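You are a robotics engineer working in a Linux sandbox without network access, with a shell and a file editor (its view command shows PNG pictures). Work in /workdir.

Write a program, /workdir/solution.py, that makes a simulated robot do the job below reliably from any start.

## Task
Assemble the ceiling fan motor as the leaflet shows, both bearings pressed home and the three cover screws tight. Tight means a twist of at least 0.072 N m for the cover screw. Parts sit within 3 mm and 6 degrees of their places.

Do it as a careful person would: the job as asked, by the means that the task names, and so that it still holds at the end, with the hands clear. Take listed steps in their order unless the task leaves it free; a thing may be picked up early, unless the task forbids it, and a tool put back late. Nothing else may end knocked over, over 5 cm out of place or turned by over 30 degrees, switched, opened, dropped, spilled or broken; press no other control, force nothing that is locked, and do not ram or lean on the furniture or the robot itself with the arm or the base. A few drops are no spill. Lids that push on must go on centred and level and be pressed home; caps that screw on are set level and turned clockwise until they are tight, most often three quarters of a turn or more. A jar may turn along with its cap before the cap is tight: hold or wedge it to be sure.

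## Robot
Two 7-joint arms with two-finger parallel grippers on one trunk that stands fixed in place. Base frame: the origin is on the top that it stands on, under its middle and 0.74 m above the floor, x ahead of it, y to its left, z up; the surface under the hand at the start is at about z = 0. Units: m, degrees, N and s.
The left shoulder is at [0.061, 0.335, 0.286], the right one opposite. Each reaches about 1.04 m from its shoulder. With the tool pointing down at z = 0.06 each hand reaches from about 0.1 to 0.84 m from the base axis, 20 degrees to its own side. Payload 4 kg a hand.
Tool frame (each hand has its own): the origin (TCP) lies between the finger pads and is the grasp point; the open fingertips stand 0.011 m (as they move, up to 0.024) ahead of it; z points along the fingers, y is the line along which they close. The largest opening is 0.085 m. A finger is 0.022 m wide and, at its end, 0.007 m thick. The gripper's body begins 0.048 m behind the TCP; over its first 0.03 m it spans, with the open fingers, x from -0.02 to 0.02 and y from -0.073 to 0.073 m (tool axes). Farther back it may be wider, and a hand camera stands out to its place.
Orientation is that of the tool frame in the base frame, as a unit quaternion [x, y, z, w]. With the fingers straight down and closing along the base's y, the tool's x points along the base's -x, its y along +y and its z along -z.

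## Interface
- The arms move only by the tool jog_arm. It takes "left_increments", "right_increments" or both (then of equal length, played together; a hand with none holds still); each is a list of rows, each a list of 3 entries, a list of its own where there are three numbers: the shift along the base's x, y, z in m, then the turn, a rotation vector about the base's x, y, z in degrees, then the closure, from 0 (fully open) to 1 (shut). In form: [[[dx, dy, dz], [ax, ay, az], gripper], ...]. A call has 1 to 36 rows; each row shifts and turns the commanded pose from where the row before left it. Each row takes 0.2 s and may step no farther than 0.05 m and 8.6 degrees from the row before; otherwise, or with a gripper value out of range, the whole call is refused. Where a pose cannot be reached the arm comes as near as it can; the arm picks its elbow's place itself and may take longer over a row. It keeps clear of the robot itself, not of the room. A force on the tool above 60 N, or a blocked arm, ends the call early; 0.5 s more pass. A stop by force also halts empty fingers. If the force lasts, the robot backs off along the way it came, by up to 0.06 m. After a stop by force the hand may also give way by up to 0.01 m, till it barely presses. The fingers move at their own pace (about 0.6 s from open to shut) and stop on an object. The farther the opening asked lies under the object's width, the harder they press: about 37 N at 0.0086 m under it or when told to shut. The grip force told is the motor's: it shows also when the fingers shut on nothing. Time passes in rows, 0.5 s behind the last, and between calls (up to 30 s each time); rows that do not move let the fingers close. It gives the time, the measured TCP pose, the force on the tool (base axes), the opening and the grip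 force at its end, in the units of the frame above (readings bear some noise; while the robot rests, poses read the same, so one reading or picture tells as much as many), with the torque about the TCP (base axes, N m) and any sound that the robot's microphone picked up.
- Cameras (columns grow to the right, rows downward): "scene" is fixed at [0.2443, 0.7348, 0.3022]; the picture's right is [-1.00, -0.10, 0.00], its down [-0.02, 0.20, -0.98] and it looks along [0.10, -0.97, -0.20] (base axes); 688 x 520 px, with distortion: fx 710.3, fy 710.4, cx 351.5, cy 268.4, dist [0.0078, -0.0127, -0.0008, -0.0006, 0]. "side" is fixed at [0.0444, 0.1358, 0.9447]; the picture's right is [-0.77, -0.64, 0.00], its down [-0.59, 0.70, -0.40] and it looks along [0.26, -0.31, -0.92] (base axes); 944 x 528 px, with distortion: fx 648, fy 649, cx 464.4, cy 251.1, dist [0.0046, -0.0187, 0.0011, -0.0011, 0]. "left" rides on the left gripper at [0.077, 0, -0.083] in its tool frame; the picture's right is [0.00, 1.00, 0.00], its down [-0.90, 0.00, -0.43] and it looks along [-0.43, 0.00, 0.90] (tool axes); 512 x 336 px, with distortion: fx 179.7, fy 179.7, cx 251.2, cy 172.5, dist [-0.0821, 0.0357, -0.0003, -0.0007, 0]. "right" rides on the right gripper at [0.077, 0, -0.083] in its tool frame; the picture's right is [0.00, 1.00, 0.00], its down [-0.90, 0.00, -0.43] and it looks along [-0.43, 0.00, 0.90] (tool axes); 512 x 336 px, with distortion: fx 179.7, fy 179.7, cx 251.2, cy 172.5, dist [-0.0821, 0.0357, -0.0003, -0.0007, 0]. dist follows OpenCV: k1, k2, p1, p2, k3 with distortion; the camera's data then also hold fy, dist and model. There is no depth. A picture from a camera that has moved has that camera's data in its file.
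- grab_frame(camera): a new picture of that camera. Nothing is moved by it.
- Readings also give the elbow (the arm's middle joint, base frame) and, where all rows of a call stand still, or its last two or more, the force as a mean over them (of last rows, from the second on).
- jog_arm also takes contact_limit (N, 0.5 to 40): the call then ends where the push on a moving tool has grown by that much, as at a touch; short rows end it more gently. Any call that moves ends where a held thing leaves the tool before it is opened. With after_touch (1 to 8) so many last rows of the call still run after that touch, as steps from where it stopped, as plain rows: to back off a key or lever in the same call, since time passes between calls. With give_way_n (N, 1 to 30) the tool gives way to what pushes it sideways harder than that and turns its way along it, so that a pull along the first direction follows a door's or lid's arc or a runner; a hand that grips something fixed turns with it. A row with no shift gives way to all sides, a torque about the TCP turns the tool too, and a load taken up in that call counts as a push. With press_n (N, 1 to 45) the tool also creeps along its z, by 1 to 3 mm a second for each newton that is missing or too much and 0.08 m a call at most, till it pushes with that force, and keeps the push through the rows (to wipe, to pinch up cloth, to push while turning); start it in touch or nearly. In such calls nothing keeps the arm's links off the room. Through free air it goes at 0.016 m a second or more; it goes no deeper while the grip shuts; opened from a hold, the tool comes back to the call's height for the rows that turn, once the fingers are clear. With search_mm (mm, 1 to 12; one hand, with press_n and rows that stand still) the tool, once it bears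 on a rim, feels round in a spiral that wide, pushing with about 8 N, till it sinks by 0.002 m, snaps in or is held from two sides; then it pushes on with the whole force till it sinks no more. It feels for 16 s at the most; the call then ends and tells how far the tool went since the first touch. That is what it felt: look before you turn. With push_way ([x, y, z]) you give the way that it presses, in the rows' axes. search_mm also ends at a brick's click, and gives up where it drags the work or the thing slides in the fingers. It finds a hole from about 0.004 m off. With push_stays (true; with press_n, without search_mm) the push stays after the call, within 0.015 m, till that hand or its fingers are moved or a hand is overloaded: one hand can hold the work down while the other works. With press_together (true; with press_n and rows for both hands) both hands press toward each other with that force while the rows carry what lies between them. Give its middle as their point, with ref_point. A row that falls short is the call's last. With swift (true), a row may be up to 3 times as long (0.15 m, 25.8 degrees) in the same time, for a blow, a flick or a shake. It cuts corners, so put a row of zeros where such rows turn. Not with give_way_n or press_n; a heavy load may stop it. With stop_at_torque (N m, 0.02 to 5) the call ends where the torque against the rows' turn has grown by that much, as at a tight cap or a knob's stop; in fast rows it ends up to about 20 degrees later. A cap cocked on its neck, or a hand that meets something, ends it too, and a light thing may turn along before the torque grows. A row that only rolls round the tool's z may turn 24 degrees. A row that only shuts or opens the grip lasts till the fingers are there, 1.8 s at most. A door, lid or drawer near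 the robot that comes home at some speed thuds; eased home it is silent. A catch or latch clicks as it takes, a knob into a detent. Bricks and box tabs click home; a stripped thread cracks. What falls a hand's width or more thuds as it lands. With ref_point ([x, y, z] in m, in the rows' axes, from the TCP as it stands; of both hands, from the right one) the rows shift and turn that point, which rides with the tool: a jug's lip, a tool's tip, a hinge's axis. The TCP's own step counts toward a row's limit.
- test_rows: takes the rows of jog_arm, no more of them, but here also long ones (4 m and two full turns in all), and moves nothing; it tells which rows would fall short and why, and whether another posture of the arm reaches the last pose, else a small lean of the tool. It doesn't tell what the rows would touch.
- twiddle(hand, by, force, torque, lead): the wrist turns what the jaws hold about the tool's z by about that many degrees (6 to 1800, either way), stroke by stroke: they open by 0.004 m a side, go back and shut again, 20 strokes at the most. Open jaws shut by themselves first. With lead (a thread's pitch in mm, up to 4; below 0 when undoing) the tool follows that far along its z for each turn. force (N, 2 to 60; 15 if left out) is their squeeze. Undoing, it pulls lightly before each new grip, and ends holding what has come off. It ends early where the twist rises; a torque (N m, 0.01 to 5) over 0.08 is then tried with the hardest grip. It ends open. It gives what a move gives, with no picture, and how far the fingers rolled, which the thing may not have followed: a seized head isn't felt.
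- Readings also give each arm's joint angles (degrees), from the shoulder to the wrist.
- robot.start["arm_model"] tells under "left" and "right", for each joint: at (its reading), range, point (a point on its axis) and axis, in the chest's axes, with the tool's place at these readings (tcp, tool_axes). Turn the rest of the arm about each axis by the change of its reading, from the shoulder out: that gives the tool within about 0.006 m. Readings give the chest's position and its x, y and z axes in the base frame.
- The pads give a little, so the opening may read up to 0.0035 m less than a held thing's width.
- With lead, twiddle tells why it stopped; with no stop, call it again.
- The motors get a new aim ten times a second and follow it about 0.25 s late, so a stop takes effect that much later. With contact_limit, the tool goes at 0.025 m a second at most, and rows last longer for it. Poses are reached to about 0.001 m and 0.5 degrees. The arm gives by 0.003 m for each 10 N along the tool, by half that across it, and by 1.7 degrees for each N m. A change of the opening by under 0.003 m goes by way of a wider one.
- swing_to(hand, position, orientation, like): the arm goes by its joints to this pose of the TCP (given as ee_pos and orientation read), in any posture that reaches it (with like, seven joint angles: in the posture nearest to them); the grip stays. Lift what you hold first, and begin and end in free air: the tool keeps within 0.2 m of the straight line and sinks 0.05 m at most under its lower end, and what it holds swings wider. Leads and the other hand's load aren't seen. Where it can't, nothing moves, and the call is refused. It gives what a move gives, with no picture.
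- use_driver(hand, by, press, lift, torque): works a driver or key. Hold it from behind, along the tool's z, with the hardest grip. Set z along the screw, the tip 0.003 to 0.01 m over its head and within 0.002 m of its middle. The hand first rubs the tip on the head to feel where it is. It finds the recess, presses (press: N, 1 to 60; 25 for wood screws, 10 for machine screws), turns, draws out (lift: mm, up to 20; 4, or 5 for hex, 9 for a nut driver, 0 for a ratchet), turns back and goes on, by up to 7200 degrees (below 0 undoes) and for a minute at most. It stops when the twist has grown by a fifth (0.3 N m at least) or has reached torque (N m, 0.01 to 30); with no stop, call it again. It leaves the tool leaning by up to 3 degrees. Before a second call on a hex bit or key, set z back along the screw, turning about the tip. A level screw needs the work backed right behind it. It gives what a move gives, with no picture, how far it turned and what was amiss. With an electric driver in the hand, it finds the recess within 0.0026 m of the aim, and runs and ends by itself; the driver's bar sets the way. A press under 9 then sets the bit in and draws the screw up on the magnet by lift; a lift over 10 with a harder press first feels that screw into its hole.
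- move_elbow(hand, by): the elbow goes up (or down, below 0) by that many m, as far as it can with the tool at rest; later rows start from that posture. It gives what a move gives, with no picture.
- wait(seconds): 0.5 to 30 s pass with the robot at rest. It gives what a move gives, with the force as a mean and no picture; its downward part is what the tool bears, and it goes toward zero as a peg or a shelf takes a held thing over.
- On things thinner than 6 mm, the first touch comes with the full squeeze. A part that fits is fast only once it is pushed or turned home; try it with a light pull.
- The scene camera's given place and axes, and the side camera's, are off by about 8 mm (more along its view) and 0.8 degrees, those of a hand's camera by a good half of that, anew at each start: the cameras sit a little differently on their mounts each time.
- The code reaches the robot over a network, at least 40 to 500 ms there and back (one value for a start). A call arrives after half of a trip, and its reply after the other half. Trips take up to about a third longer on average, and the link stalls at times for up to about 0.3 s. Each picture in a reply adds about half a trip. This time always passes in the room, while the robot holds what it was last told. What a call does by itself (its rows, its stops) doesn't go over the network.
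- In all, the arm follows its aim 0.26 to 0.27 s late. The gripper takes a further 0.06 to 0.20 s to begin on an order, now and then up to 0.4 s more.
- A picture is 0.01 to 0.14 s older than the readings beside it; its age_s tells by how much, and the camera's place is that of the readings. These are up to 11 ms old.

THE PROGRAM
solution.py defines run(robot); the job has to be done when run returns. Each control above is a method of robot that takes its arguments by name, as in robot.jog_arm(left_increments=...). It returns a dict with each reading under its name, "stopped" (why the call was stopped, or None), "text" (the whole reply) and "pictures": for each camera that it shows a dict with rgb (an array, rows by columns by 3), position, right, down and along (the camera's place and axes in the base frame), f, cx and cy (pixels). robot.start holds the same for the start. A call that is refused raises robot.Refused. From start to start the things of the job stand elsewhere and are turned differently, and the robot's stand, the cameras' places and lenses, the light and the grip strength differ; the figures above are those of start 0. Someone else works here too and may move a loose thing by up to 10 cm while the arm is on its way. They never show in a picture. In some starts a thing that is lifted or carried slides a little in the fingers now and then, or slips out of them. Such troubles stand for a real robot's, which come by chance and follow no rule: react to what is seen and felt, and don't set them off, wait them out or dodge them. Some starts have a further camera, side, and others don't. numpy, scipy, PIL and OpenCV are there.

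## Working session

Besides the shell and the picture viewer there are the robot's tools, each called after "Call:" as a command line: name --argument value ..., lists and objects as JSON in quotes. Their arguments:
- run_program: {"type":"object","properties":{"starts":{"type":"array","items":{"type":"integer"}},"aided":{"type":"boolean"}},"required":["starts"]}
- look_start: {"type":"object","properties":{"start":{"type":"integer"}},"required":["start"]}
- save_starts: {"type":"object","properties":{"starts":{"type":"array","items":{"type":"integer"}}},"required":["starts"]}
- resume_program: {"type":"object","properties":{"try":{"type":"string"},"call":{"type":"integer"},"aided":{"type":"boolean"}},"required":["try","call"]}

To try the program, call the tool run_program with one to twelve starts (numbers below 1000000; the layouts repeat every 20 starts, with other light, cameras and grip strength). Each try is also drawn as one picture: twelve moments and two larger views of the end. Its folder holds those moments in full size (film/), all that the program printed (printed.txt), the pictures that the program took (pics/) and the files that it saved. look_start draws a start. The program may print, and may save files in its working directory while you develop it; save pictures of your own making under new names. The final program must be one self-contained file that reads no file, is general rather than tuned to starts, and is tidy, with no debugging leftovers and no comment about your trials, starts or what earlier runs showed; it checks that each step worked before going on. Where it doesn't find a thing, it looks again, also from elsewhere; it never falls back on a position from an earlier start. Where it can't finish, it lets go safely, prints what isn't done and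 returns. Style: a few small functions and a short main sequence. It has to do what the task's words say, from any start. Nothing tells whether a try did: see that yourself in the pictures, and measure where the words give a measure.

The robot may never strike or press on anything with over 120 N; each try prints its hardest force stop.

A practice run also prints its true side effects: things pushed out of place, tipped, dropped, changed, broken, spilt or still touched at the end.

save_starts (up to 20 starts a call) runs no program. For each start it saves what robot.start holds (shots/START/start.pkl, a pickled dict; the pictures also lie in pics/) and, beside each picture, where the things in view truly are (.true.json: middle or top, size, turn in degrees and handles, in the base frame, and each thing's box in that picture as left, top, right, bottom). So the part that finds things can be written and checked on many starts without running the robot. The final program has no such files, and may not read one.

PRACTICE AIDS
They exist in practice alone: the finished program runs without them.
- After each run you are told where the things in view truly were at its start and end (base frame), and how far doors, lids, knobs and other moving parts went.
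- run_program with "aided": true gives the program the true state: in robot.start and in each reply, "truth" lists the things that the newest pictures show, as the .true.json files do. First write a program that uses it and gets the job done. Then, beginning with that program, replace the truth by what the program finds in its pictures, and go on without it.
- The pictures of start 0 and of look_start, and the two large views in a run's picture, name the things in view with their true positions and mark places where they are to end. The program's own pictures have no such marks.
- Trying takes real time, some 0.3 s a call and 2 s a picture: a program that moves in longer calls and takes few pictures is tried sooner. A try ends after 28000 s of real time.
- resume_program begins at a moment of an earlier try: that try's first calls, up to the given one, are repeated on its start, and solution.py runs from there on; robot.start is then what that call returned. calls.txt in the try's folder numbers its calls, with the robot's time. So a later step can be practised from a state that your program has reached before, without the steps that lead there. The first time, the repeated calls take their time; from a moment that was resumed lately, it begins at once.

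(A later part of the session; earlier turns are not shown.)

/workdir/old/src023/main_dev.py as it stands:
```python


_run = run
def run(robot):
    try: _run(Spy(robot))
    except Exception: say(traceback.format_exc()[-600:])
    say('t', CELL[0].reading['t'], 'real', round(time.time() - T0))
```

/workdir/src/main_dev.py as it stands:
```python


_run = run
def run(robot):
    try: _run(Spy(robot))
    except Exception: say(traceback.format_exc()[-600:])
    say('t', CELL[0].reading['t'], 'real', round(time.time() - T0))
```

```bash
cd /workdir && cat mk.sh && wc -l src/*.py dev.py main_dev.py main_drop.py 2>/dev/null; ls
```

```text
#!/bin/sh
cd /workdir; cat src/motion.py src/vision.py src/parts.py src/cell.py src/job.py src/screws.py src/stray.py src/main.py > solution.py
[ "$1" = final ] || cat src/dev.py src/${1:-main_dev}.py >> solution.py
cd /tmp && python -c "import sys; sys.path.insert(0,'/workdir'); import solution" && python -m pyflakes /workdir/solution.py 2>/dev/null; wc -l /workdir/solution.py
  195 src/cell.py
   74 src/collect.py
  139 src/dev.py
  214 src/job.py
   48 src/main.py
    7 src/main_dev.py
   58 src/main_drop.py
   12 src/main_reach.py
   11 src/main_x.py
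  236 src/motion.py
  157 src/parts.py
  210 src/screws.py
   91 src/stray.py
  191 src/vision.py
   52 src/vision0.py
 1695 total
M.pkl
a1.py
a2.py
a3.py
a4.py
ba0.py
c1.py
d1.py
dj.py
drops.py
dv.py
dvs.py
ed.py
h1.py
h2.py
lg.sh
lib0.py
lint.py
m0.pkl
mk.sh
mv.py
old
pics
rs.sh
runs
rv.py
s1.py
s2.py
s3.py
s4.py
sh.py
shots
solution.py
src
st.sh
start0
t1.py
t10.py
t11.py
t12.py
t13.py
t14.py
t15.py
t16.py
t17.py
t18.py
t19.py
t2.py
t20.py
t21.py
t22.py
t23.py
t24.py
t25.py
t26.py
t27.py
t28.py
t29.py
t3.py
t30.py
t31.py
t32.py
t33.py
t4.py
t5.py
t6.py
t7.py
t8.py
t9.py
tab.py
v
vw.py
zm.py
```

```bash
cd /workdir && cat src/screws.py
```

```text
FLANGE_TOP = 0.0429
DEEPEST_RECESS, TIGHT_RECESS, LOOSE_RECESS = 0.0435, 0.0458, 0.0496
PROBES = np.vstack([np.zeros((2, 3)), circle_points(0.0018, 0, 6)[[0, 2, 4, 1, 3, 5]]])
STROKE_START, TIGHT_TWIST = 135, 0.12


def hole_at(cell, number, z):
    """One of the three screw holes; the first faces away from the screw block."""
    return at_height(cell.centre, z) + HOLE_CIRCLE * toward(cell.holes + 120 * number)


def find_screw(cell, view):
    """The foot of the screw in the block that is farthest from the screwdriver."""
    for slot in SLOTS:
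        paleness, head = spot_near(view, 'warmth', cell.in_kit(BLOCK_AWAY, slot, BLOCK_TOP - SLOT_DEPTH + 0.014), 0.002)
        if paleness > 0.04:
            cell.guesses[SCREW] = fit_circles([view], SCREW.circles, head - UP * 0.014, LEVEL, slack(0.001), (2, 1.5, 1.5))[0]
            return cell.guesses[SCREW]
    raise Trouble('no screw is to be seen in the block')


def pinch_screw(cell, foot, hand, along):
    """Takes a standing screw by its head, which comes to lie that far along the fingertips, and draws it out."""
    goal, back = foot + UP * 0.014 - hand.apply([along, 0, 0.0216]), -hand.apply(UP)
    cell.opening = SCREW.opening
    cell.move(goal + 0.025 * back, hand)
    close_on(cell, SCREW, goal, hand, back)
    cell.hold(SCREW, foot, LEVEL)
    cell.held = cell.held[0] * [1, 0, 1], cell.held[1]
    if cell.rise(0.014) or cell.move(cell.pos + 0.1 * back, step=0.02) or not cell.holds(SCREW):
        raise Trouble('the screw did not come up')


def check_screw(cell, number):
    """A screw in its hole shows as a pale head right over it."""
    over_hole = hole_at(cell, number, SCREW.seat + 0.014)
    paleness, head = spot_near(cell.look(), 'warmth', over_hole, 0.0025)
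    if paleness < 0.05 or distance(head, over_hole) > 0.0035:
        raise Trouble('the screw does not stand in its hole')
    return paleness, np.round(1000 * (head - over_hole)[:2], 1)


def set_screw(cell, number):
    """The hand leans off the driver and then off the dome; at the first hole, which may lie close to the shoulder, it leans in."""
    if cell.before:
        recover_screw(cell, number)
    views = kit_views(cell)
    foot = find_screw(cell, views[-1])
    lean, along, swivel = (-15, 0.001, 0) if number else (-4, 0.006, 180)
    hand, cell.before = facing(cell.kit + 90, lean), cell.before or views
    cell.move(foot - hand.apply([along, 0, 0.165]), hand)
    pinch_screw(cell, foot, hand, along)
    upright = carry(cell, SCREW, hole_at(cell, number, SCREW.seat), [cell.holes + 120 * number + swivel - cell.kit - 90])
    insert(cell, SCREW, hole_at(cell, number, 0), upright)
    cell.rise(0.03)
    check_screw(cell, number)
    cell.before = None


def note_tip(cell, tip):
    """Notes the held driver's tip in the tool frame; its axis runs from there through the TCP."""
    cell.held = tip, tipped_to(tip) * FLIP


def take_driver(cell):
    """Grips the driver upright over its hole and draws it out."""
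    hand = facing(cell.kit)
    cell.opening = DRIVER.opening
    cell.travel(cell.in_kit(BLOCK_AWAY, 0.0, 0.22), facing(cell.kit + cell.variation / 2))
    cell.holder = fit_holder(cell.look(), [cell.in_kit(BLOCK_AWAY, slot, BLOCK_TOP) for slot in SLOTS])
    foot = at_height(cell.holder, DRIVER.seat)
    goal = foot + UP * (DRIVER.pinch + fingertip(DRIVER.width))
    cell.move(goal + UP * 0.07, hand)
    close_on(cell, DRIVER, goal, hand)
    cell.hold(DRIVER, foot, LEVEL)
    note_tip(cell, cell.held[0])
    if cell.rise(0.075):
        raise Trouble('the screwdriver did not come up')


def touch(cell, level):
    """Sinks the driver onto a surface of that height; notes and gives how much farther ahead its tip is than thought."""
    if not cell.sink(cell.foot[2] - level + 0.025, 3, 0.002) or not cell.holds(DRIVER):
        raise Trouble('the screwdriver touches nothing')
    farther = cell.foot[2] - level - 0.0003
    note_tip(cell, cell.held[0] + UP * farther)
    return farther


def feel_tip(cell):
    """Measures where the held driver's tip is: how far ahead by a touch on the block, the rest from a picture."""
    carry(cell, DRIVER, cell.holder + 0.018 * toward(cell.kit + 90) + 0.003 * toward(cell.kit), [cell.kit], 'block')
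    touch(cell, BLOCK_TOP)
    cell.rise(0.012)
    note_tip(cell, fit_tip(cell.look(), cell.held[0][2]))


def put_driver_back(cell):
    feel_tip(cell)
    cell.move(cell.pos + at_height(cell.holder - cell.foot, 0), step=0.006)
    insert(cell, DRIVER, cell.holder, turn('z', cell.kit))
    cell.fingers(DRIVER.opening)
    cell.rise(0.07)
    cell.remember(DRIVER, cell.holder)


def roll(cell, degrees, count, **options):
    """Turns the driver clockwise in count rows, giving way to the side force on its tip."""
    about_x, about_y, _ = cell.reading[cell.side + '_ft_torque']
    shift = 0.004 * np.array([-about_y, about_x, 0])
    return cell.play([[(shift / count).tolist(), [0, 0, -degrees / count], 1]] * count, **options)


def stroke(cell, recess):
    """Winds the wrist back, sets the bit in and turns it by three quarters, unless it misses or the twist rises.

    Gives where the tip and the hand were on the way, and whether the twist rose.
    """
    azimuth = cell.azimuth(recess)
    headings = azimuth + np.linspace(wrap(heading_of(cell.rot) - azimuth), STROKE_START, 4)[1:]
    cell.play(cell.rows([pose[1:] for pose in upright_poses(cell.held, recess + UP * 0.007 - cell.bias, headings)], 0.006, 8.4))
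    cell.aim(recess + UP * 0.005)
    cell.sink(0.012, 3)
    track, rose = [(cell.foot, cell.rot)], None
    for leeway in (0.0035, 0.0015, 0.0015):
        if rose or not DEEPEST_RECESS < cell.foot[2] < recess[2] + leeway:
            break
        rose = roll(cell, 90, 11, press_n=4, stop_at_torque=0.09)
        track.append((cell.foot, cell.rot))
    return track, rose


def snug(cell):
    """Turns on in small steps; tells whether the twist came up to tight and stayed there."""
    twists = [0.0]
    for _ in range(8):
        roll(cell, 4, 2, press_n=10)
        twists.append(cell.reading[cell.side + '_ft_torque'][2])
        if min(twists[-2:]) > TIGHT_TWIST:
            return True
    return False


def recentre(cell, track):
    """Over a whole stroke the supposed tip circles round the recess by as much as it is off; gives the recess."""
    middle = np.mean([foot for foot, _ in track], 0)
    if len(track) == 4:
        note_tip(cell, cell.held[0] + np.mean([rot.inv().apply(at_height(middle - foot, 0)) for foot, rot in track], 0))
    return middle


def slid_by(cell, number, recess):
    """How far the driver has slid ahead in the fingers, by a touch on the cover beside the screw."""
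    cell.rise(0.006)
    cell.move(cell.pos + 0.012 * toward(cell.holes + 120 * number + 90) + at_height(recess - cell.foot, 0), step=0.006)
    farther = touch(cell, FLANGE_TOP)
    cell.rise(0.017)
    return farther


def find_recess(cell, number):
    """Looks past the held driver at a screw's head, for the motor gives a little in its nest under the bit."""
    guess = hole_at(cell, number, LOOSE_RECESS)
    carry(cell, DRIVER, guess)
    cell.move(cell.pos - cell.rot.apply([0.025, 0, 0]))
    paleness, head = spot_near(cell.look(), 'warmth', guess, 0.0025)
    if paleness < 0.04:
        raise Trouble('the head of the screw does not show')
    cell.holes += wrap(bearing_of(head - cell.centre) - cell.holes, 120)
    return head


def tighten(cell, number):
    """Drives a screw stroke by stroke; where a stroke takes it no deeper, the bit is set in just beside."""
    if not cell.holds(DRIVER):
        view_motor(cell, UPPER.circles, UPPER.seat, 0.075)
        take_driver(cell)
        feel_tip(cell)
    recess, misses = find_recess(cell, number), 0
    for _ in range(50):
        if not cell.holds(DRIVER) or cell.held[0][2] > 0.15 or np.hypot(*cell.held[0][:2]) > 0.007:
            raise Trouble('the screwdriver has slid in the fingers')
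        track, rose = stroke(cell, recess + PROBES[misses])
        depth = cell.foot[2]
        if rose and FLANGE_TOP - 0.0005 < depth < TIGHT_RECESS and snug(cell):
            return cell.rise(0.035)
        cell.rise(0.007 + max(recess[2] - depth, 0))
        slid = 0
        if depth < DEEPEST_RECESS or misses % 4 == 0 and not (len(track) == 4 and -0.0017 < depth - recess[2] < -0.0002):
            slid = slid_by(cell, number, recess)
            recess[2] += max(-slid, 0)
        if depth - slid < DEEPEST_RECESS:
            raise Trouble('the bit has slipped off the screw')
        if len(track) > 1 and depth - slid < recess[2] - 0.0002:
            recess, misses = at_height(recentre(cell, track), depth - slid), 0
        elif abs(slid) < 0.001:
            misses += 1
        if misses == len(PROBES):
            break
    raise Trouble('the bit does not turn the screw')


def return_driver(cell):
    if cell.holds(DRIVER):
        put_driver_back(cell)
    views = [cell.look_at(at_height(cell.holder, 0.12), 0.1, swivel, -10) for swivel in (-45, 45)]
    if not sightings(views, DRIVER, at_height(cell.holder, DRIVER.seat), 0.012, 0.002, 1):
        raise Trouble('the screwdriver does not stand in its hole')
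```

```bash
cd /workdir && cat src/stray.py src/main.py src/cell.py
```

```text
WIDE_OPENING, LOW_LEAN = 0.03, 60
LYING = turn('y', -78)


def kit_views(cell):
    """Three views that together show the motor, the table round it and, last, the screw block."""
    cell.opening, views = SCREW.opening, []
    for along, across, swivel in ((0.06, -0.02, -90), (-0.03, 0.13, 90), (BLOCK_AWAY, 0.02, 90)):
        cell.travel(cell.in_kit(along, across, 0.21), facing(cell.kit + swivel))
        views.append(cell.look())
    return views


def outline_kit(cell, number):
    """Notes the motor, the block and the other screws closely enough to put a finger beside them."""
    cell.motor_is((0.1, 0.022), (0.085, 0.042), (0.066, 0.047), (0.06, 0.052), (0.052, 0.058), (0.022, 0.078), (0.01, SHAFT_TOP))
    cell.obstacles['block'] = [[*cell.in_kit(BLOCK_AWAY + along, across)[:2], 0.01, BLOCK_TOP]
                               for along in (-0.008, 0, 0.008) for across in np.linspace(-0.052, 0.052, 14)]
    others = [hole_at(cell, n, 0) if n < number else cell.in_kit(BLOCK_AWAY, SLOTS[n]) for n in {0, 1, 2} - {number}]
    cell.obstacles['screws'] = [[*other[:2], SCREW.radius, 0.05] for other in others]


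def find_stray(cell):
    """The ground under the screw: where the kit looks changed since it was taken, or else at its slot."""
    points, slot = grid(cell.in_kit(0.03, 0.07), 0.2, 0.001), at_height(cell.guesses[SCREW], BLOCK_TOP)
    for x, y, radius, top in cell.obstacles['motor'] + cell.obstacles['block']:
        points[..., 2] = np.maximum(points[..., 2], top * (np.hypot(points[..., 0] - x, points[..., 1] - y) < radius))
    change = sum(changes(before, after, points + UP * 0.004) for before, after in zip(cell.before, kit_views(cell)))
    change *= (np.linalg.norm((points - slot)[..., :2], axis=-1) > 0.008) & ((points - cell.centre) @ toward(cell.kit) < 0.19)
    strength, ground = peaks(change, points, 0, 1)[0]
    return ground if strength > 0.35 else slot


def grab(cell, options):
    """Closes on a stray screw with the fingertips on the ground beside it, and lifts it."""
    goal, hand = cell.choose(options, WIDE_OPENING, 0.03)
    cell.opening = WIDE_OPENING
    cell.travel(goal + UP * 0.03, hand)
    cell.aim(goal + UP * 0.008)
    cell.sink(0.02, 3)
    cell.rise(0.001)
    cell.fingers(0)
    if not 0.003 < cell.width < 0.018 or cell.rise(0.03):
        raise Trouble('the fingers missed the stray screw')


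def lay_down(cell, spot, hand):
    goal = spot - hand.apply([0, 0, fingertip(0)])
    cell.travel(goal + UP * 0.04, hand)
    cell.sink(0.045, 3, 0.003)
    cell.rise(0.001)
    cell.release(WIDE_OPENING)
    cell.rise(0.04)


def low_grasp(head, heading):
    """The pose (cost, pos, rot) that takes a lying screw by its head, the hand leaning low behind it."""
    hand = facing(heading, LOW_LEAN)
    return 0, at_height(head, 0.0044) - hand.apply([-0.0084, 0, 0.0213]), hand


def lay_out(cell, ground, spot):
    """Lays a stray screw on a free spot so that it points a way that suits the arm; gives its head and that way."""
    _, low = cell.choose([low_grasp(spot, cell.azimuth(spot) + swivel) for swivel in (-70, 70)], WIDE_OPENING, 0.03)
    heading = None
    for _ in range(5):
        if heading is None:
            grab(cell, [(cost + 500 * np.linalg.norm(offset), pos, hand) for offset in 3 * PECKS[:8]
                        for cost, pos, hand in grasps(SCREW, ground + offset + UP * 0.003, LEVEL)])
            lay_down(cell, spot, low)
        else:
            grab(cell, [(0, ground + UP * fingertip(0), facing(heading + flip)) for flip in (0, 180)])
            lay_down(cell, spot, turn('z', heading_of(low) - heading) * cell.rot)
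        ground, heading = fit_lying(cell.look_at(spot, 0.05, aside=(0.077, 0)), spot)
        if heading is not None and abs(wrap(heading - heading_of(low))) < 20:
            return ground, heading
    raise Trouble('the stray screw does not lie well')


def recover_screw(cell, number):
    """Brings a screw that was lost back into its slot in the block."""
    outline_kit(cell, number)
    spot = at_height(cell.centre, 0) + 0.19 * toward(bearing_of(cell.guesses[UPPER] - cell.centre))
    head, heading = lay_out(cell, find_stray(cell), spot)
    grab(cell, [low_grasp(head, heading)])
    lying = turn('z', heading) * LYING
    cell.hold(SCREW, cell.foot + cell.rot.apply([-0.0084, 0, 0.0213]) - lying.apply(UP) * 0.014, lying)
    insert(cell, SCREW, cell.guesses[SCREW], carry(cell, SCREW, cell.guesses[SCREW], [cell.kit + 90], 'block'))
    cell.move(cell.pos - 0.1 * cell.rot.apply(UP), step=0.02)


def free_hand(cell, part):
    """After trouble: puts back what is still in the hand, lets go and rises."""
    if part and cell.held and cell.width > part.width / 2:
        for _ in range(3 if part is DRIVER else 0):
            cell.rise(0.03)
            with suppress(Trouble):
                return put_driver_back(cell)
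        set_down(cell, part)
    cell.release(part.opening if part else cell.opening)
    cell.rise(0.05)


def work(cell, step, part):
    """Does a step; after trouble it starts anew, looking and gripping from other sides. Tells whether it was done."""
    for variation in (0, 30, -30, 50, 0, 15, -15, -50):
        cell.variation = variation
        try:
            step(cell)
            return True
        except (Trouble, cell.robot.Refused) as trouble:
            print('Trouble:', trouble)
            free_hand(cell, part)
    return False


STEPS = [('find the parts', survey, None),
         ('press the black bearing home', fit_black_bearing, BLACK),
         ('fit the rotor ring', fit_ring, RING),
         ('fit the stator', fit_stator, STATOR),
         ('press the red bearing home', fit_red_bearing, RED),
         ('fit the upper cover', fit_upper_cover, UPPER),
         *[(f'set screw {n + 1}', partial(set_screw, number=n), SCREW) for n in range(3)],
         *[(f'tighten screw {n + 1}', partial(tighten, number=n), DRIVER) for n in range(3)],
         ('put the screwdriver back', return_driver, DRIVER),
         ('fit the dust seal', fit_seal, SEAL)]


def run(robot):
    cell = Cell(robot)
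    for index, (_, step, part) in enumerate(STEPS):
        if not work(cell, step, part):
            print('Not done:', '; '.join(name for name, _, _ in STEPS[index:]))
            break
    else:
        print('The motor is assembled.')
    cell.move(at_height(cell.pos, max(cell.pos[2], 0.3)))


LEANS = (0, 8, -8, 15, -15, 22, -22, 30, -30, 38, -38)


class Cell(Arm):
    """The working arm with its camera, and what it knows of the table."""

    def __init__(self, robot):
        super().__init__(robot, 'right')
        self.idle_arm = Arm(robot, 'left')
        self.mount, self.bias, self.looks = np.zeros(6), np.zeros(3), 0
        self.guesses = {}
        self.centre = self.kit = self.holes = self.holder = self.held = self.before = None

    @property
    def foot(self):
        """The foot of the part in the hand, or the TCP of the empty hand, as the camera would place it."""
        return self.pos + self.bias + (self.rot.apply(self.held[0]) if self.held else 0)

    def look(self):
        self.reading = self.robot.wait(seconds=0.5)
        view = View(self.robot.grab_frame(camera=self.side)['pictures'][self.side], self.width, self.mount)
        self.looks += 1
        self.bias = self.bias + (view.tool_pos - self.pos - self.bias) / min(self.looks, 8)
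        return view

    def look_at(self, point, away, swivel=0, lean=0, aside=(0.012, 0)):
        """A view with point that far ahead of the TCP, from the clear pose nearest to the one asked for."""
        options = []
        for more_swivel in (0, 20, -20, 45, -45, 90, -90):
            for more_lean in (0, 12, -12, 25, -25, 38, -38):
                rot = facing(self.azimuth(point) + self.variation + swivel + more_swivel, np.clip(lean + more_lean, -38, 38))
                options += [(abs(more_swivel) / 10 + abs(more_lean) / 5 + 60 * farther, point - rot.apply([*aside, away + farther]), rot)
                            for farther in (0, 0.04, 0.08)]
        self.travel(*self.choose(options))
        return self.look()

    def overview(self, azimuth, reach, lean):
        azimuth += self.variation / 3
        self.travel(at_height(self.shoulder, 0.34) + reach * toward(azimuth), facing(azimuth, lean))
        return self.look()

    def remember(self, part, pos):
        self.guesses[part] = pos
        self.obstacles[part] = [[*pos[:2], part.radius, part.height]]

    def motor_is(self, *outline):
        """Notes the motor's outline as pairs of radius and top."""
        self.obstacles['motor'] = [[*self.centre[:2], radius, top] for radius, top in outline]

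    def in_kit(self, along, across, z=0.0):
        """A point given from the motor's axis, along the way to the screw block and to the left of that."""
        return at_height(self.centre, z) + along * toward(self.kit) + across * toward(self.kit + 90)

    def sink(self, by, limit=4, step=0.0015):
        return self.move(self.pos - UP * by, step=step, contact_limit=limit)

    def rise(self, by):
        return self.move(self.pos + UP * by, step=0.004 if self.held else 0.01)

    def aim(self, point):
        """Brings the foot to point; tells whether it met something on the way."""
        for _ in range(5):
            miss = point - self.foot
            if np.linalg.norm(miss * [1, 1, 0.5]) < 0.0003:
                break
            if self.move(self.pos + 0.85 * miss, step=0.003, contact_limit=5):
                return True
        return False

    def hold(self, part, pos, rot):
        """Notes where a part is, in the tool frame."""
        self.held = self.rot.inv().apply(pos - self.pos - self.bias), self.rot.inv() * rot
        rim = self.held[0] + self.held[1].apply(circle_points(max(part.radius - 0.012, 0), 0.012, 12))
        self.load = np.c_[rim, np.full(len(rim), 0.013)]
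        self.obstacles.pop(part, None)

    def holds(self, part):
        return self.held is not None and abs(self.width - part.width) < 0.004

    def release(self, opening):
        self.fingers(opening)
        self.held, self.load = None, np.zeros((0, 4))


def park(arm, azimuth):
    arm.play(arm.rows(arm.arc(at_height(arm.shoulder, 0.42) + 0.3 * toward(azimuth), facing(azimuth), 0.42)))


def unfold(cell):
    """Brings the working arm into a posture with its elbow up."""
    cell.move(at_height(cell.pos, 0.38))
    try:
        cell.reading = cell.robot.swing_to(hand=cell.side, position=(at_height(cell.shoulder, 0.36) + 0.4 * toward(0)).tolist(),
                                           orientation=facing(0).as_quat().tolist(), like=[0, 10, 0, 90, 0, 80, 0])
    except cell.robot.Refused:
        cell.raise_elbow()


def map_table(cell, views):
    """Notes where the kit and the big parts stand, and keeps the hand off them and off the leaflet."""
    for part in (DRIVER, UPPER, RING, STATOR):
        for pos in sightings(views, part, cell.centre, 0.2 if part is DRIVER else WORK_RADIUS, 0.003, 1):
            cell.remember(part, pos)
    if DRIVER not in cell.guesses:
        raise Trouble('the screwdriver is not to be seen')
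    cell.kit = bearing_of(cell.guesses[DRIVER] - cell.centre) + 18.3
    cell.obstacles['block'] = [[*cell.in_kit(BLOCK_AWAY, across)[:2], 0.02, 0.049] for across in np.arange(-0.05, 0.07, 0.02)]
    cell.obstacles['leaflet'] = [[*cell.in_kit(along, across)[:2], 0.04, top] for across in np.arange(-0.18, 0.19, 0.06)
                                 for along, top in ((0.23, 0.07), (0.28, 0.15), (0.34, 0.27))]
    cell.motor_is((LOWER.radius, LOWER.height))


def calibrate(cell):
    """Finds how the camera really sits on the hand, from views of the lower cover."""
    views = [cell.look_at(cell.centre + UP * 0.02, *way) for way in (
        (0.14, -120, 0, (0.012, 0.07)), (0.13, -65, 22, (0.012, -0.06)), (0.14, 0, -15, (0.05, 0)),
        (0.19, 0, 20, (-0.02, 0.07)), (0.12, 65, 20, (0.012, 0.06)), (0.13, 120, -10, (0.012, -0.07)))]
    tries = []
    for shift in np.vstack([np.zeros(3), 0.008 * np.eye(3), -0.008 * np.eye(3)]):
        cell.mount[:] = np.r_[shift, 0, 0, 0]
        pos = (sightings(views, LOWER, cell.centre, 0.05, 0.002, 1) or [cell.centre])[0]
        pos, _, _ = fit_circles(views, LOWER.circles[:2], pos, LEVEL, slack(0.01), (10, 7, 5), mount_play=0.005)
        pos, _, quality = fit_circles(views, LOWER.circles, pos, LEVEL, slack(0.01), (5, 4, 3, 2, 1.5), mount_play=0.005)
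        tries.append((quality, pos, cell.mount.copy()))
        if quality > 0.75:
            break
    quality, cell.centre, cell.mount[:] = max(tries, key=lambda entry: entry[0])
    if quality < 0.5:
        raise Trouble('the lower cover does not show clearly')


def survey(cell):
    park(cell.idle_arm, -20)
    unfold(cell)
    views = [cell.overview(*way) for way in ((5, 0.37, -3), (-35, 0.37, -5), (-10, 0.56, 12), (40, 0.37, -3))]
    found = sightings(views, LOWER, at_height(cell.shoulder, 0) + 0.35 * toward(15), 0.4, 0.003, 1)
    if not found:
        raise Trouble('the lower cover is not to be seen')
    cell.centre = found[0]
    map_table(cell, views)
    if (at_height(cell.idle_arm.shoulder, 0) + 0.3 * toward(70) - cell.centre) @ toward(cell.kit) < 0.1:
        park(cell.idle_arm, 70)
    views.append(cell.overview(68, 0.46, 0))
    map_table(cell, views)
    calibrate(cell)
    map_table(cell, views)
    for guess in sightings(views, BLACK, cell.centre, WORK_RADIUS, 0.002, 5):
        if not {BLACK, RED, SEAL} <= set(cell.guesses):
            note_small_part(cell, guess)


def note_small_part(cell, guess):
    try:
        view = cell.look_at(at_height(guess, 0.01), 0.11)
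    except Trouble:
        return
    for part in {BLACK, RED, SEAL} - set(cell.guesses):
        found = measure([view], part, guess, 0.02)
        if found:
            cell.remember(part, found[0])


def places_to_try(cell, part):
    """Where the part was last seen, then whatever looks like it in views from all round the motor."""
    if part in cell.guesses:
        yield cell.guesses[part]
    for radius, away in ((0.22, 0.25), (0.34, 0.18)):
        for angle in range(70, 291, 44):
            try:
                view = cell.look_at(cell.centre + radius * toward(cell.kit + angle), away)
            except Trouble:
                continue
            yield from sightings([view], part, cell.centre, WORK_RADIUS, 0.002, 3)


def inspect(cell, part, guess):
    if part is STATOR:
        views = [cell.look_at(at_height(guess, 0.06), 0.125, swivel, lean, (0.02, 0)) for swivel, lean in ((-80, -5), (80, -5), (0, 15))]
    else:
        views = [cell.look_at(at_height(guess, 0.01), 0.11 if part.small else 0.15)]
    return measure(views, part, guess, 0.03) or measure(views, part, guess, 0.12)


def find(cell, part):
    for guess in places_to_try(cell, part):
        try:
            found = inspect(cell, part, guess)
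        except Trouble:
            continue
        if found:
            cell.remember(part, found[0] + found[1].apply(UP) * part.height / 2)
            return found
    raise Trouble(f'the {part.name} is not to be seen')
```

```bash
cd /workdir && cat src/job.py src/motion.py
```

```text
HOVER = 0.035
ANY_TURN = range(0, 360, 15)
PECKS = np.vstack([np.zeros(3), circle_points(0.0013, 0, 7)[np.arange(7) * 3 % 7], circle_points(0.0026, 0, 12)])


def grasps(part, pos, rot):
    """Poses of the hand (cost, pos, rot) that hold a part; a leaning finger touches it near its lower corner."""
    for heading in ANY_TURN:
        for lean in LEANS:
            hand = rot * facing(heading, lean)
            along = 0 if part.aside else -0.007 * np.clip(lean / 20, -1, 1)
            height = part.pinch + (0.011 - abs(along)) * abs(np.sin(np.radians(lean)))
            cost = abs(lean) / 12 + tilt_of(hand) / 2.5 + 10 * abs(hand.apply([0, 1, 0])[2])
            for aside in {part.aside, -part.aside}:
                yield cost, pos + rot.apply(UP * height) - hand.apply([along, aside, fingertip(part.width)]), hand


def close_on(cell, part, goal, hand, axis=UP):
    """Comes down along axis to goal and grips."""
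    if not cell.move(goal - cell.bias + 0.008 * axis, hand, step=0.005, contact_limit=5) and not cell.aim(goal + 0.008 * axis):
        cell.aim(goal)
    if np.linalg.norm(cell.foot - goal) > 0.0025:
        raise Trouble(f'the fingers met something beside the {part.name}')
    cell.fingers(0)
    if abs(cell.width - part.width) > 0.004:
        raise Trouble(f'the fingers missed the {part.name}')


def look_in_hand(cell, part):
    """Sees how the part really sits between the fingers, where it can swing about the line of their grip."""
    view = cell.look()
    x, y, z = cell.rot.as_matrix().T
    pivot, rot = cell.pos + z * 0.021, cell.rot * cell.held[1]
    hanging = (tipped_to(UP - y * y[2]) * tipped_to(rot.apply(UP)).inv()).as_rotvec()
    fits = []
    for share in (0, 0.7, 1) if part is STATOR else (0,):
        swing = Rot.from_rotvec(share * hanging)
        lever = swing.apply(cell.foot - pivot)
        play = [np.r_[way * size, 0, 0, 0] for way, size in ((x, 0.0015), (y, 0.0004), (z, 0.0007))]
        play += [np.r_[np.cross(way, lever), way] * np.radians(size) for way, size in ((y, 0.7 if part.small else 2), (x, 0.5))]
        fits.append(fit_circles([view], part.circles, pivot + lever, swing * rot, play, (6, 4, 3, 2, 1.5)[part.small:]))
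    pos, rot, quality = max(fits, key=lambda fit: fit[2])
    if quality < (0.15 if part.small else 0.2) or not cell.holds(part):
        raise Trouble(f'the {part.name} has slid in the fingers')
    cell.hold(part, pos, rot)


def pick(cell, part, pos, rot, stands_on=None):
    above = max(part.height, part.entry - part.seat if stands_on else 0) - part.pinch + (0.02 if part is STATOR else 0.04)
    goal, hand = cell.choose(grasps(part, pos, rot), part.opening, above, without=stands_on or part)
    cell.opening = part.opening
    cell.travel(goal + above * UP, hand)
    view = cell.look()
    seen, _, quality = fit_circles([view], part.circles, pos, rot, slack(0.0015))
    if quality < 0.2:
        raise Trouble(f'the {part.name} has moved')
    if part is UPPER:
        rot = turn('z', hole_angle([view], seen, LEVEL, 0.0045, REDDER))
    close_on(cell, part, goal + seen - pos, hand)
    cell.hold(part, seen, rot)
    if cell.rise(0.03):
        raise Trouble(f'the {part.name} did not come up')
    look_in_hand(cell, part)


def upright_poses(held, target, turns=ANY_TURN):
    """Poses of the hand (cost, pos, rot) in which a part held like this stands upright on target."""
    hands = [turn('z', angle) * held[1].inv() for angle in turns]
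    return [(0, target - hand.apply(held[0]), hand) for hand in hands]


def carry(cell, part, target, turns=ANY_TURN, over='motor'):
    """Brings the held part upright over target; gives the turn about the vertical that it has there."""
    above = max(part.entry, 0.045) + HOVER - target[2]
    goal, hand = cell.choose(upright_poses(cell.held, target, turns), None, above, over)
    cell.travel(goal + UP * above, hand)
    return hand * cell.held[1]


def insert(cell, part, target, upright):
    """Lowers the held part into its seat and lets go; where it catches, it is pushed a little, then tried just beside."""
    cell.move(cell.pos, upright * cell.held[1].inv())
    height = part.entry + 0.005
    for offset in PECKS[:14 if part in (SCREW, DRIVER) else 8]:
        cell.aim(at_height(target, height) + offset)
        for force in sorted({3.5, part.push}):
            cell.sink(cell.foot[2] - part.seat + 0.002, force)
            if cell.foot[2] < part.inside or not cell.holds(part):
                return cell.release(part.width + (0.009 if part is SCREW else 0.012))
        cell.rise(0.003)
        height = cell.foot[2]
    raise Trouble(f'the {part.name} does not go in')


def place(cell, part, target, turns=ANY_TURN):
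    """Fetches a part and sets it in. If it slips out right over its seat, pressing will show whether it fell in."""
    pick(cell, part, *find(cell, part))
    cell.sound = None
    try:
        upright = carry(cell, part, at_height(target, part.seat), turns)
        look_in_hand(cell, part)
        if part is not STATOR and tilt_of(cell.rot * cell.held[1]) > 7:
            raise Trouble(f'the {part.name} has turned in the fingers')
        insert(cell, part, target, upright)
    except Trouble:
        if cell.width > part.width / 2 or distance(cell.foot, target) > 0.01:
            raise
        cell.release(part.opening)
    cell.rise(max(part.entry + 0.035 - cell.pos[2], 0.04))


def set_down(cell, part):
    """Puts a part that is still in the hand back where it was taken."""
    cell.rise(max(part.entry + HOVER - cell.foot[2], 0.01))
    with suppress(Trouble):
        carry(cell, part, at_height(cell.guesses[part], 0), over='block' if part is SCREW else None)
    if cell.width > part.width / 2:
        cell.sink(cell.foot[2] + 0.01, step=0.003)
    cell.remember(part, cell.foot)


def press(cell, top, opening, force, above):
    """Presses on a level top with the fingertips; gives how much higher it is than it should be."""
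    goal = top + UP * fingertip(opening)
    goal, hand = cell.choose([(0, goal, facing(heading)) for heading in ANY_TURN], opening, above, 'motor')
    cell.opening = opening
    cell.travel(goal + UP * above, hand)
    cell.aim(goal + UP * above)
    if not cell.sink(above - 0.006, step=0.005):
        cell.sink(0.011, 3, 0.001)
    cell.rest(6, press_n=force)
    excess = cell.pos[2] - goal[2]
    cell.rise(above)
    return excess


def press_home(cell, part, centre, opening, above, forces=(10, 20, 20)):
    """Presses till the part stands at its height; a bearing also snaps as it takes."""
    for force in forces:
        home = abs(press(cell, at_height(centre, part.seat + part.height), opening, force, above)) < 0.0016
        if home and (part not in (BLACK, RED) or cell.sound == 'snap'):
            return
    if not home:
        raise Trouble(f'the {part.name} does not go home')


def view_motor(cell, circles, height=0.0, top=0.03):
    """Measures anew where the motor stands, for it has some play in its nest."""
    views = [cell.look_at(at_height(cell.centre, top), 0.11, swivel, 8) for swivel in (-75, 75)]
    pos, _, quality = fit_circles(views, circles, at_height(cell.centre, height), LEVEL, slack(0.002), (4, 3, 2, 1.5))
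    if quality < 0.3:
        raise Trouble('the motor does not look as it should')
    cell.centre = at_height(pos, 0)
    return views


def view_shaft(cell):
    """Gives the end of the shaft, and notes the bearing of a screw hole in the lower cover."""
    views = view_motor(cell, LOWER.circles[:1], top=0.075)
    cell.holes = hole_angle(views, cell.centre, LEVEL, LOWER.height, LIGHTER)
    pos, rot, quality = fit_circles(views, STATOR.circles, at_height(cell.centre, STATOR.seat), LEVEL, slack(0.0005, 0, 0.5))
    if quality < 0.15:
        raise Trouble('the stator does not stand upright')
    return pos + rot.apply(UP) * STATOR.height


def fit_black_bearing(cell):
    place(cell, BLACK, cell.centre)
    press_home(cell, BLACK, cell.centre, 0.016, 0.03, (25, 40))


def fit_ring(cell):
    view_motor(cell, LOWER.circles)
    place(cell, RING, cell.centre)
    cell.motor_is((LOWER.radius, RING.seat + RING.height))
    for angle in (0, 120, 240):
        press_home(cell, RING, cell.centre + RING.aside * toward(cell.kit + 180 + angle), 0.0, 0.015)


def fit_stator(cell):
    view_motor(cell, LOWER.circles[:2])
    place(cell, STATOR, cell.centre)
    cell.motor_is((LOWER.radius, RING.seat + RING.height), (0.01, SHAFT_TOP))
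    press_home(cell, STATOR, cell.centre, 0.0, 0.015)


def fit_red_bearing(cell):
    shaft = view_shaft(cell)
    place(cell, RED, shaft)
    press_home(cell, RED, shaft, 0.021, 0.075, (10, 25, 10))


def fit_upper_cover(cell):
    """Where its holes miss those of the lower cover, it is taken off again."""
    place(cell, UPPER, view_shaft(cell), cell.holes + np.array([0, 120, 240]))
    cell.motor_is((LOWER.radius, 0.045), (0.067, 0.058), (0.022, 0.078), (0.01, SHAFT_TOP))
    try:
        press_home(cell, UPPER, cell.centre, 0.023, 0.06)
        views = view_motor(cell, UPPER.circles, UPPER.seat, 0.075)
        twist = wrap(hole_angle(views, at_height(cell.centre, UPPER.seat), LEVEL, 0.0045, REDDER) - cell.holes, 120)
        if abs(twist) > 1.2:
            raise Trouble('the holes of the two covers do not line up')
    except Trouble:
        pick(cell, UPPER, at_height(cell.centre, UPPER.seat), LEVEL, stands_on='motor')
        raise
    cell.holes = cell.kit + 180 + wrap(cell.holes + twist / 2 - cell.kit - 180, 120)


def fit_seal(cell):
    view_motor(cell, UPPER.circles, UPPER.seat, 0.075)
    place(cell, SEAL, cell.centre)
    press_home(cell, SEAL, cell.centre, 0.021, 0.05)
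from contextlib import suppress
from dataclasses import dataclass
from functools import partial

import cv2
import numpy as np
from scipy.ndimage import gaussian_filter, gaussian_filter1d, grey_dilation, grey_erosion
from scipy.optimize import least_squares
from scipy.spatial.transform import Rotation as Rot

UP = np.array([0.0, 0.0, 1.0])
FLIP = Rot.from_euler('x', 180, degrees=True)
FULL_OPENING = 0.085
UPPER_ARM, FOREARM, WRIST_BEHIND_TCP = 0.415, 0.314, 0.31
WRIST_REACH = (0.252, 0.715)


class Trouble(Exception):
    """A step did not work."""


def turn(axis, degrees):
    return Rot.from_euler(axis, degrees, degrees=True)


def wrap(angle, period=360):
    return (angle + period / 2) % period - period / 2


def bearing_of(vector):
    return np.degrees(np.arctan2(vector[1], vector[0]))


def toward(degrees):
    return np.array([np.cos(np.radians(degrees)), np.sin(np.radians(degrees)), 0.0])


def at_height(point, z):
    return np.array([point[0], point[1], z])


def facing(heading, lean=0.0):
    """Fingers down, the camera on the side of heading, the fingertips leaning to that side."""
    return turn('z', heading) * turn('y', -lean) * FLIP


def tipped_to(axis):
    """The shortest turn that takes the vertical to axis."""
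    axis = axis / np.linalg.norm(axis)
    return Rot.from_quat([*np.cross(UP, axis), 1 + axis[2]])


def tilt_of(rot):
    return np.degrees(np.arccos(min(1, abs(rot.apply(UP)[2]))))


def distance(a, b):
    return np.hypot(a[0] - b[0], a[1] - b[1])


def heading_of(rot):
    quat = (rot * FLIP).as_quat()
    return wrap(2 * np.degrees(np.arctan2(quat[2], quat[3])))


def straight(start, end, rot):
    return [(pos, rot) for pos in np.linspace(start, end, int(np.linalg.norm(end - start) / 0.045) + 2)[1:]]


def fingertip(opening):
    """How far the fingertips stand ahead of the TCP."""
    return np.interp(opening, [0, 0.013, 0.032, 0.043, 0.06, 0.085], [0.0239, 0.0243, 0.0237, 0.0223, 0.0189, 0.011])


def hand_balls(opening):
    """The hand as balls (x, y, z, radius) in the tool frame."""
    balls = [(0, 0, -0.068, 0.021), (0, 0, -0.11, 0.04), (0.08, 0, -0.09, 0.022), (-0.045, 0, -0.115, 0.028)]
    balls += [(0, 0, z, 0.047) for z in (-0.16, -0.22, -0.29)]
    for side in (-1, 1):
        finger = side * (opening / 2 + 0.004)
        balls += [(x, finger, fingertip(opening) - 0.006, 0.006) for x in (-0.005, 0.005)]
        balls += [(0, finger + side * 0.004, -0.005, 0.012), (0, side * (0.03 + opening / 4), -0.035, 0.017),
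                  (0, side * 0.03, -0.068, 0.021), (0, side * 0.052, -0.065, 0.021), (0.06, side * 0.025, -0.16, 0.03)]
    return np.array(balls)


def clearance(pos, rot, balls, posts):
    """The least gap between balls that ride on the tool and upright posts (x, y, radius, top)."""
    middles = pos + rot.apply(balls[:, :3])
    beside = np.linalg.norm(middles[:, None, :2] - posts[:, :2], axis=2) - posts[:, 2]
    above = middles[:, None, 2] - posts[:, 3]
    return (np.hypot(np.maximum(beside, 0), np.maximum(above, 0)) - balls[:, 3:]).min()


class Arm:
    def __init__(self, robot, side):
        self.robot, self.side, self.reading = robot, side, robot.start
        model = robot.start['arm_model'][side]
        self.shoulder = np.add(model['point'][1], robot.start['chest position'])
        self.roll_sign = -np.sign(np.dot(model['axis'][6], model['tool_axes'][2]))
        self.opening = FULL_OPENING
        self.obstacles = {'trunk': [[0, 0, 0.075, 0.12], [0, 0.02, 0.04, 0.5]]}
        self.load = np.zeros((0, 4))
        self.variation, self.sound = 0, None

    @property
    def pos(self):
        return np.array(self.reading[self.side + '_ee_pos'])

    @property
    def rot(self):
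        return Rot.from_quat(self.reading[self.side + '_orientation'])

    @property
    def width(self):
        return self.reading[self.side + '_grip_width']

    def posts(self, without=None):
        return np.vstack([posts for thing, posts in self.obstacles.items() if thing != without])

    def azimuth(self, point):
        return bearing_of(np.subtract(point[:2], self.shoulder[:2]))

    def balls(self, opening=None):
        return np.vstack([hand_balls(self.width if opening is None else opening), self.load])

    def rows(self, poses, step=0.045, swivel=8.0):
        rows, pos, rot = [], self.pos, self.rot
        for next_pos, next_rot in poses:
            shift, spin = next_pos - pos, (next_rot * rot.inv()).as_rotvec(degrees=True)
            count = int(np.ceil(max(np.linalg.norm(shift) / step, np.linalg.norm(spin) / swivel, 1e-9)))
            rows += [[(shift / count).tolist(), (spin / count).tolist(), 1 - self.opening / FULL_OPENING]] * count
            pos, rot = next_pos, next_rot
        return rows

    def play(self, rows, **options):
        """Runs rows; gives the reason for an early stop, if any."""
        for first in range(0, len(rows), 36):
            self.reading = self.robot.jog_arm(**{self.side + '_increments': rows[first:first + 36]}, **options)
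            self.sound = self.reading.get('heard') or self.sound
            if self.reading['stopped']:
                break
        return self.reading['stopped']

    def move(self, pos, rot=None, step=0.045, **options):
        return self.play(self.rows([(pos, self.rot if rot is None else rot)], step), **options)

    def rest(self, count=2, **options):
        return self.play(self.rows([(self.pos, self.rot)]) * count, **options)

    def fingers(self, opening):
        """Opens or shuts the fingers and waits till they stand."""
        self.opening = opening
        self.rest(3)
        for _ in range(4):
            before = self.width
            self.rest(1)
            if abs(self.width - before) < 0.0002:
                break

    def within_reach(self, pos, rot, easy=False):
        """The nearest place at this height that the wrist reaches; with easy, without the upper arm leaning back."""
        wrist = pos - WRIST_BEHIND_TCP * rot.apply(UP) - self.shoulder
        near, far = np.sqrt(np.maximum(np.square(WRIST_REACH) - wrist[2] ** 2, 0))
        if easy:
            near = max(near, 0.07 + np.sqrt(max(FOREARM ** 2 - (wrist[2] - UPPER_ARM) ** 2, 0)))
        out = np.hypot(*wrist[:2])
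        return pos + (np.clip(out, near, far) / out - 1) * at_height(wrist, 0)

    def arc(self, pos, rot, height):
        """Poses that lead up to height, round the shoulder, and down to the goal, the wrist roll within its range."""
        def polar(p, r, roll):
            heading, azimuth = heading_of(r), self.azimuth(p)
            tilt = (turn('z', -heading) * r * FLIP).as_rotvec(degrees=True)
            return np.r_[distance(p, self.shoulder), azimuth, p[2], roll + wrap(heading - azimuth - roll), tilt]

        start = polar(self.pos, self.rot, self.roll_sign * self.reading[self.side + '_joint angles'][6])
        goal = polar(pos, rot, 0)
        keys = [start, start.copy(), goal.copy(), goal]
        keys[1][2], keys[2][2] = max(height, start[2]), max(height, goal[2])
        poses = [(self.pos, self.rot)]
        for a, b in zip(keys, keys[1:]):
            d = b - a
            length = np.linalg.norm([d[0], np.radians(d[1]) * max(a[0], b[0]), d[2]])
            count = int(np.ceil(max(length / 0.04, np.linalg.norm([d[1] + d[3], *d[4:]]) / 7.5)))
            for q in np.linspace(a, b, count + 1)[1:]:
                r = turn('z', q[1] + q[3]) * Rot.from_rotvec(q[4:], degrees=True) * FLIP
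                p = self.within_reach(at_height(self.shoulder, q[2]) + q[0] * toward(q[1]), r, easy=abs(d[1]) > 15)
                poses += straight(poses[-1][0], p, r)
        return poses[1:] + straight(poses[-1][0], pos, rot)

    def route(self, pos, rot):
        """The lowest arc that passes over what stands on the table."""
        balls, posts = self.balls(), self.posts()
        wanted = np.clip(min(clearance(self.pos, self.rot, balls, posts), clearance(pos, rot, balls, posts)) - 0.002, 0.012, 0.023)
        for height in np.arange(0.09, 0.36, 0.03):
            poses = self.arc(pos, rot, height)
            if all(clearance(p, r, balls, posts) >= wanted for p, r in poses if min(distance(p, self.pos), distance(p, pos)) > 0.005):
                break
        return poses

    def can_follow(self, poses):
        rows = self.rows(poses[::-1][::len(poses) // 30 + 1][::-1], step=1, swivel=90)
        return 'every row is in reach' in self.robot.test_rows(**{self.side + '_increments': rows})['text']

    def travel(self, pos, rot):
        pos = self.within_reach(pos, rot)
        for _ in range(2):
            stopped = self.play(self.rows(self.route(pos, rot), 0.021 if len(self.load) else 0.045))
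            if stopped:
                raise Trouble(stopped)
            if np.linalg.norm(self.pos - pos) < 0.012 and (self.rot * rot.inv()).magnitude() < 0.05:
                return
            self.raise_elbow()
        raise Trouble('the arm falls short')

    def raise_elbow(self):
        try:
            self.reading = self.robot.move_elbow(hand=self.side, by=0.2)
        except self.robot.Refused:
            pass

    def choose(self, options, opening=None, rise=0.0, without=None):
        """The best of the options (cost, pos, rot) that can be reached from rise above, with room for the hand."""
        balls, posts, ranked = self.balls(opening), self.posts(without), []
        for cost, pos, rot in options:
            if np.linalg.norm(self.within_reach(pos, rot) - pos) < 1e-4:
                gap = min(clearance(pos + UP * z, rot, balls, posts) for z in {0, rise / 2, rise})
                roll = wrap(heading_of(rot) - self.azimuth(pos))
                cost += abs(roll - self.variation) / 30 + max(0, abs(roll) - 120) / 2
                cost += 150 * distance(self.within_reach(pos, rot, easy=True), pos)
                ranked.append((cost + 1500 * max(0, 0.012 - gap) + 100 * max(0, 0.04 - gap), pos, rot))
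        for _, pos, rot in sorted(ranked, key=lambda option: option[0])[:40]:
            if self.can_follow(self.route(self.within_reach(pos + UP * rise, rot), rot) + [(pos, rot)]):
                return pos, rot
        raise Trouble('no pose of the hand reaches it')
```

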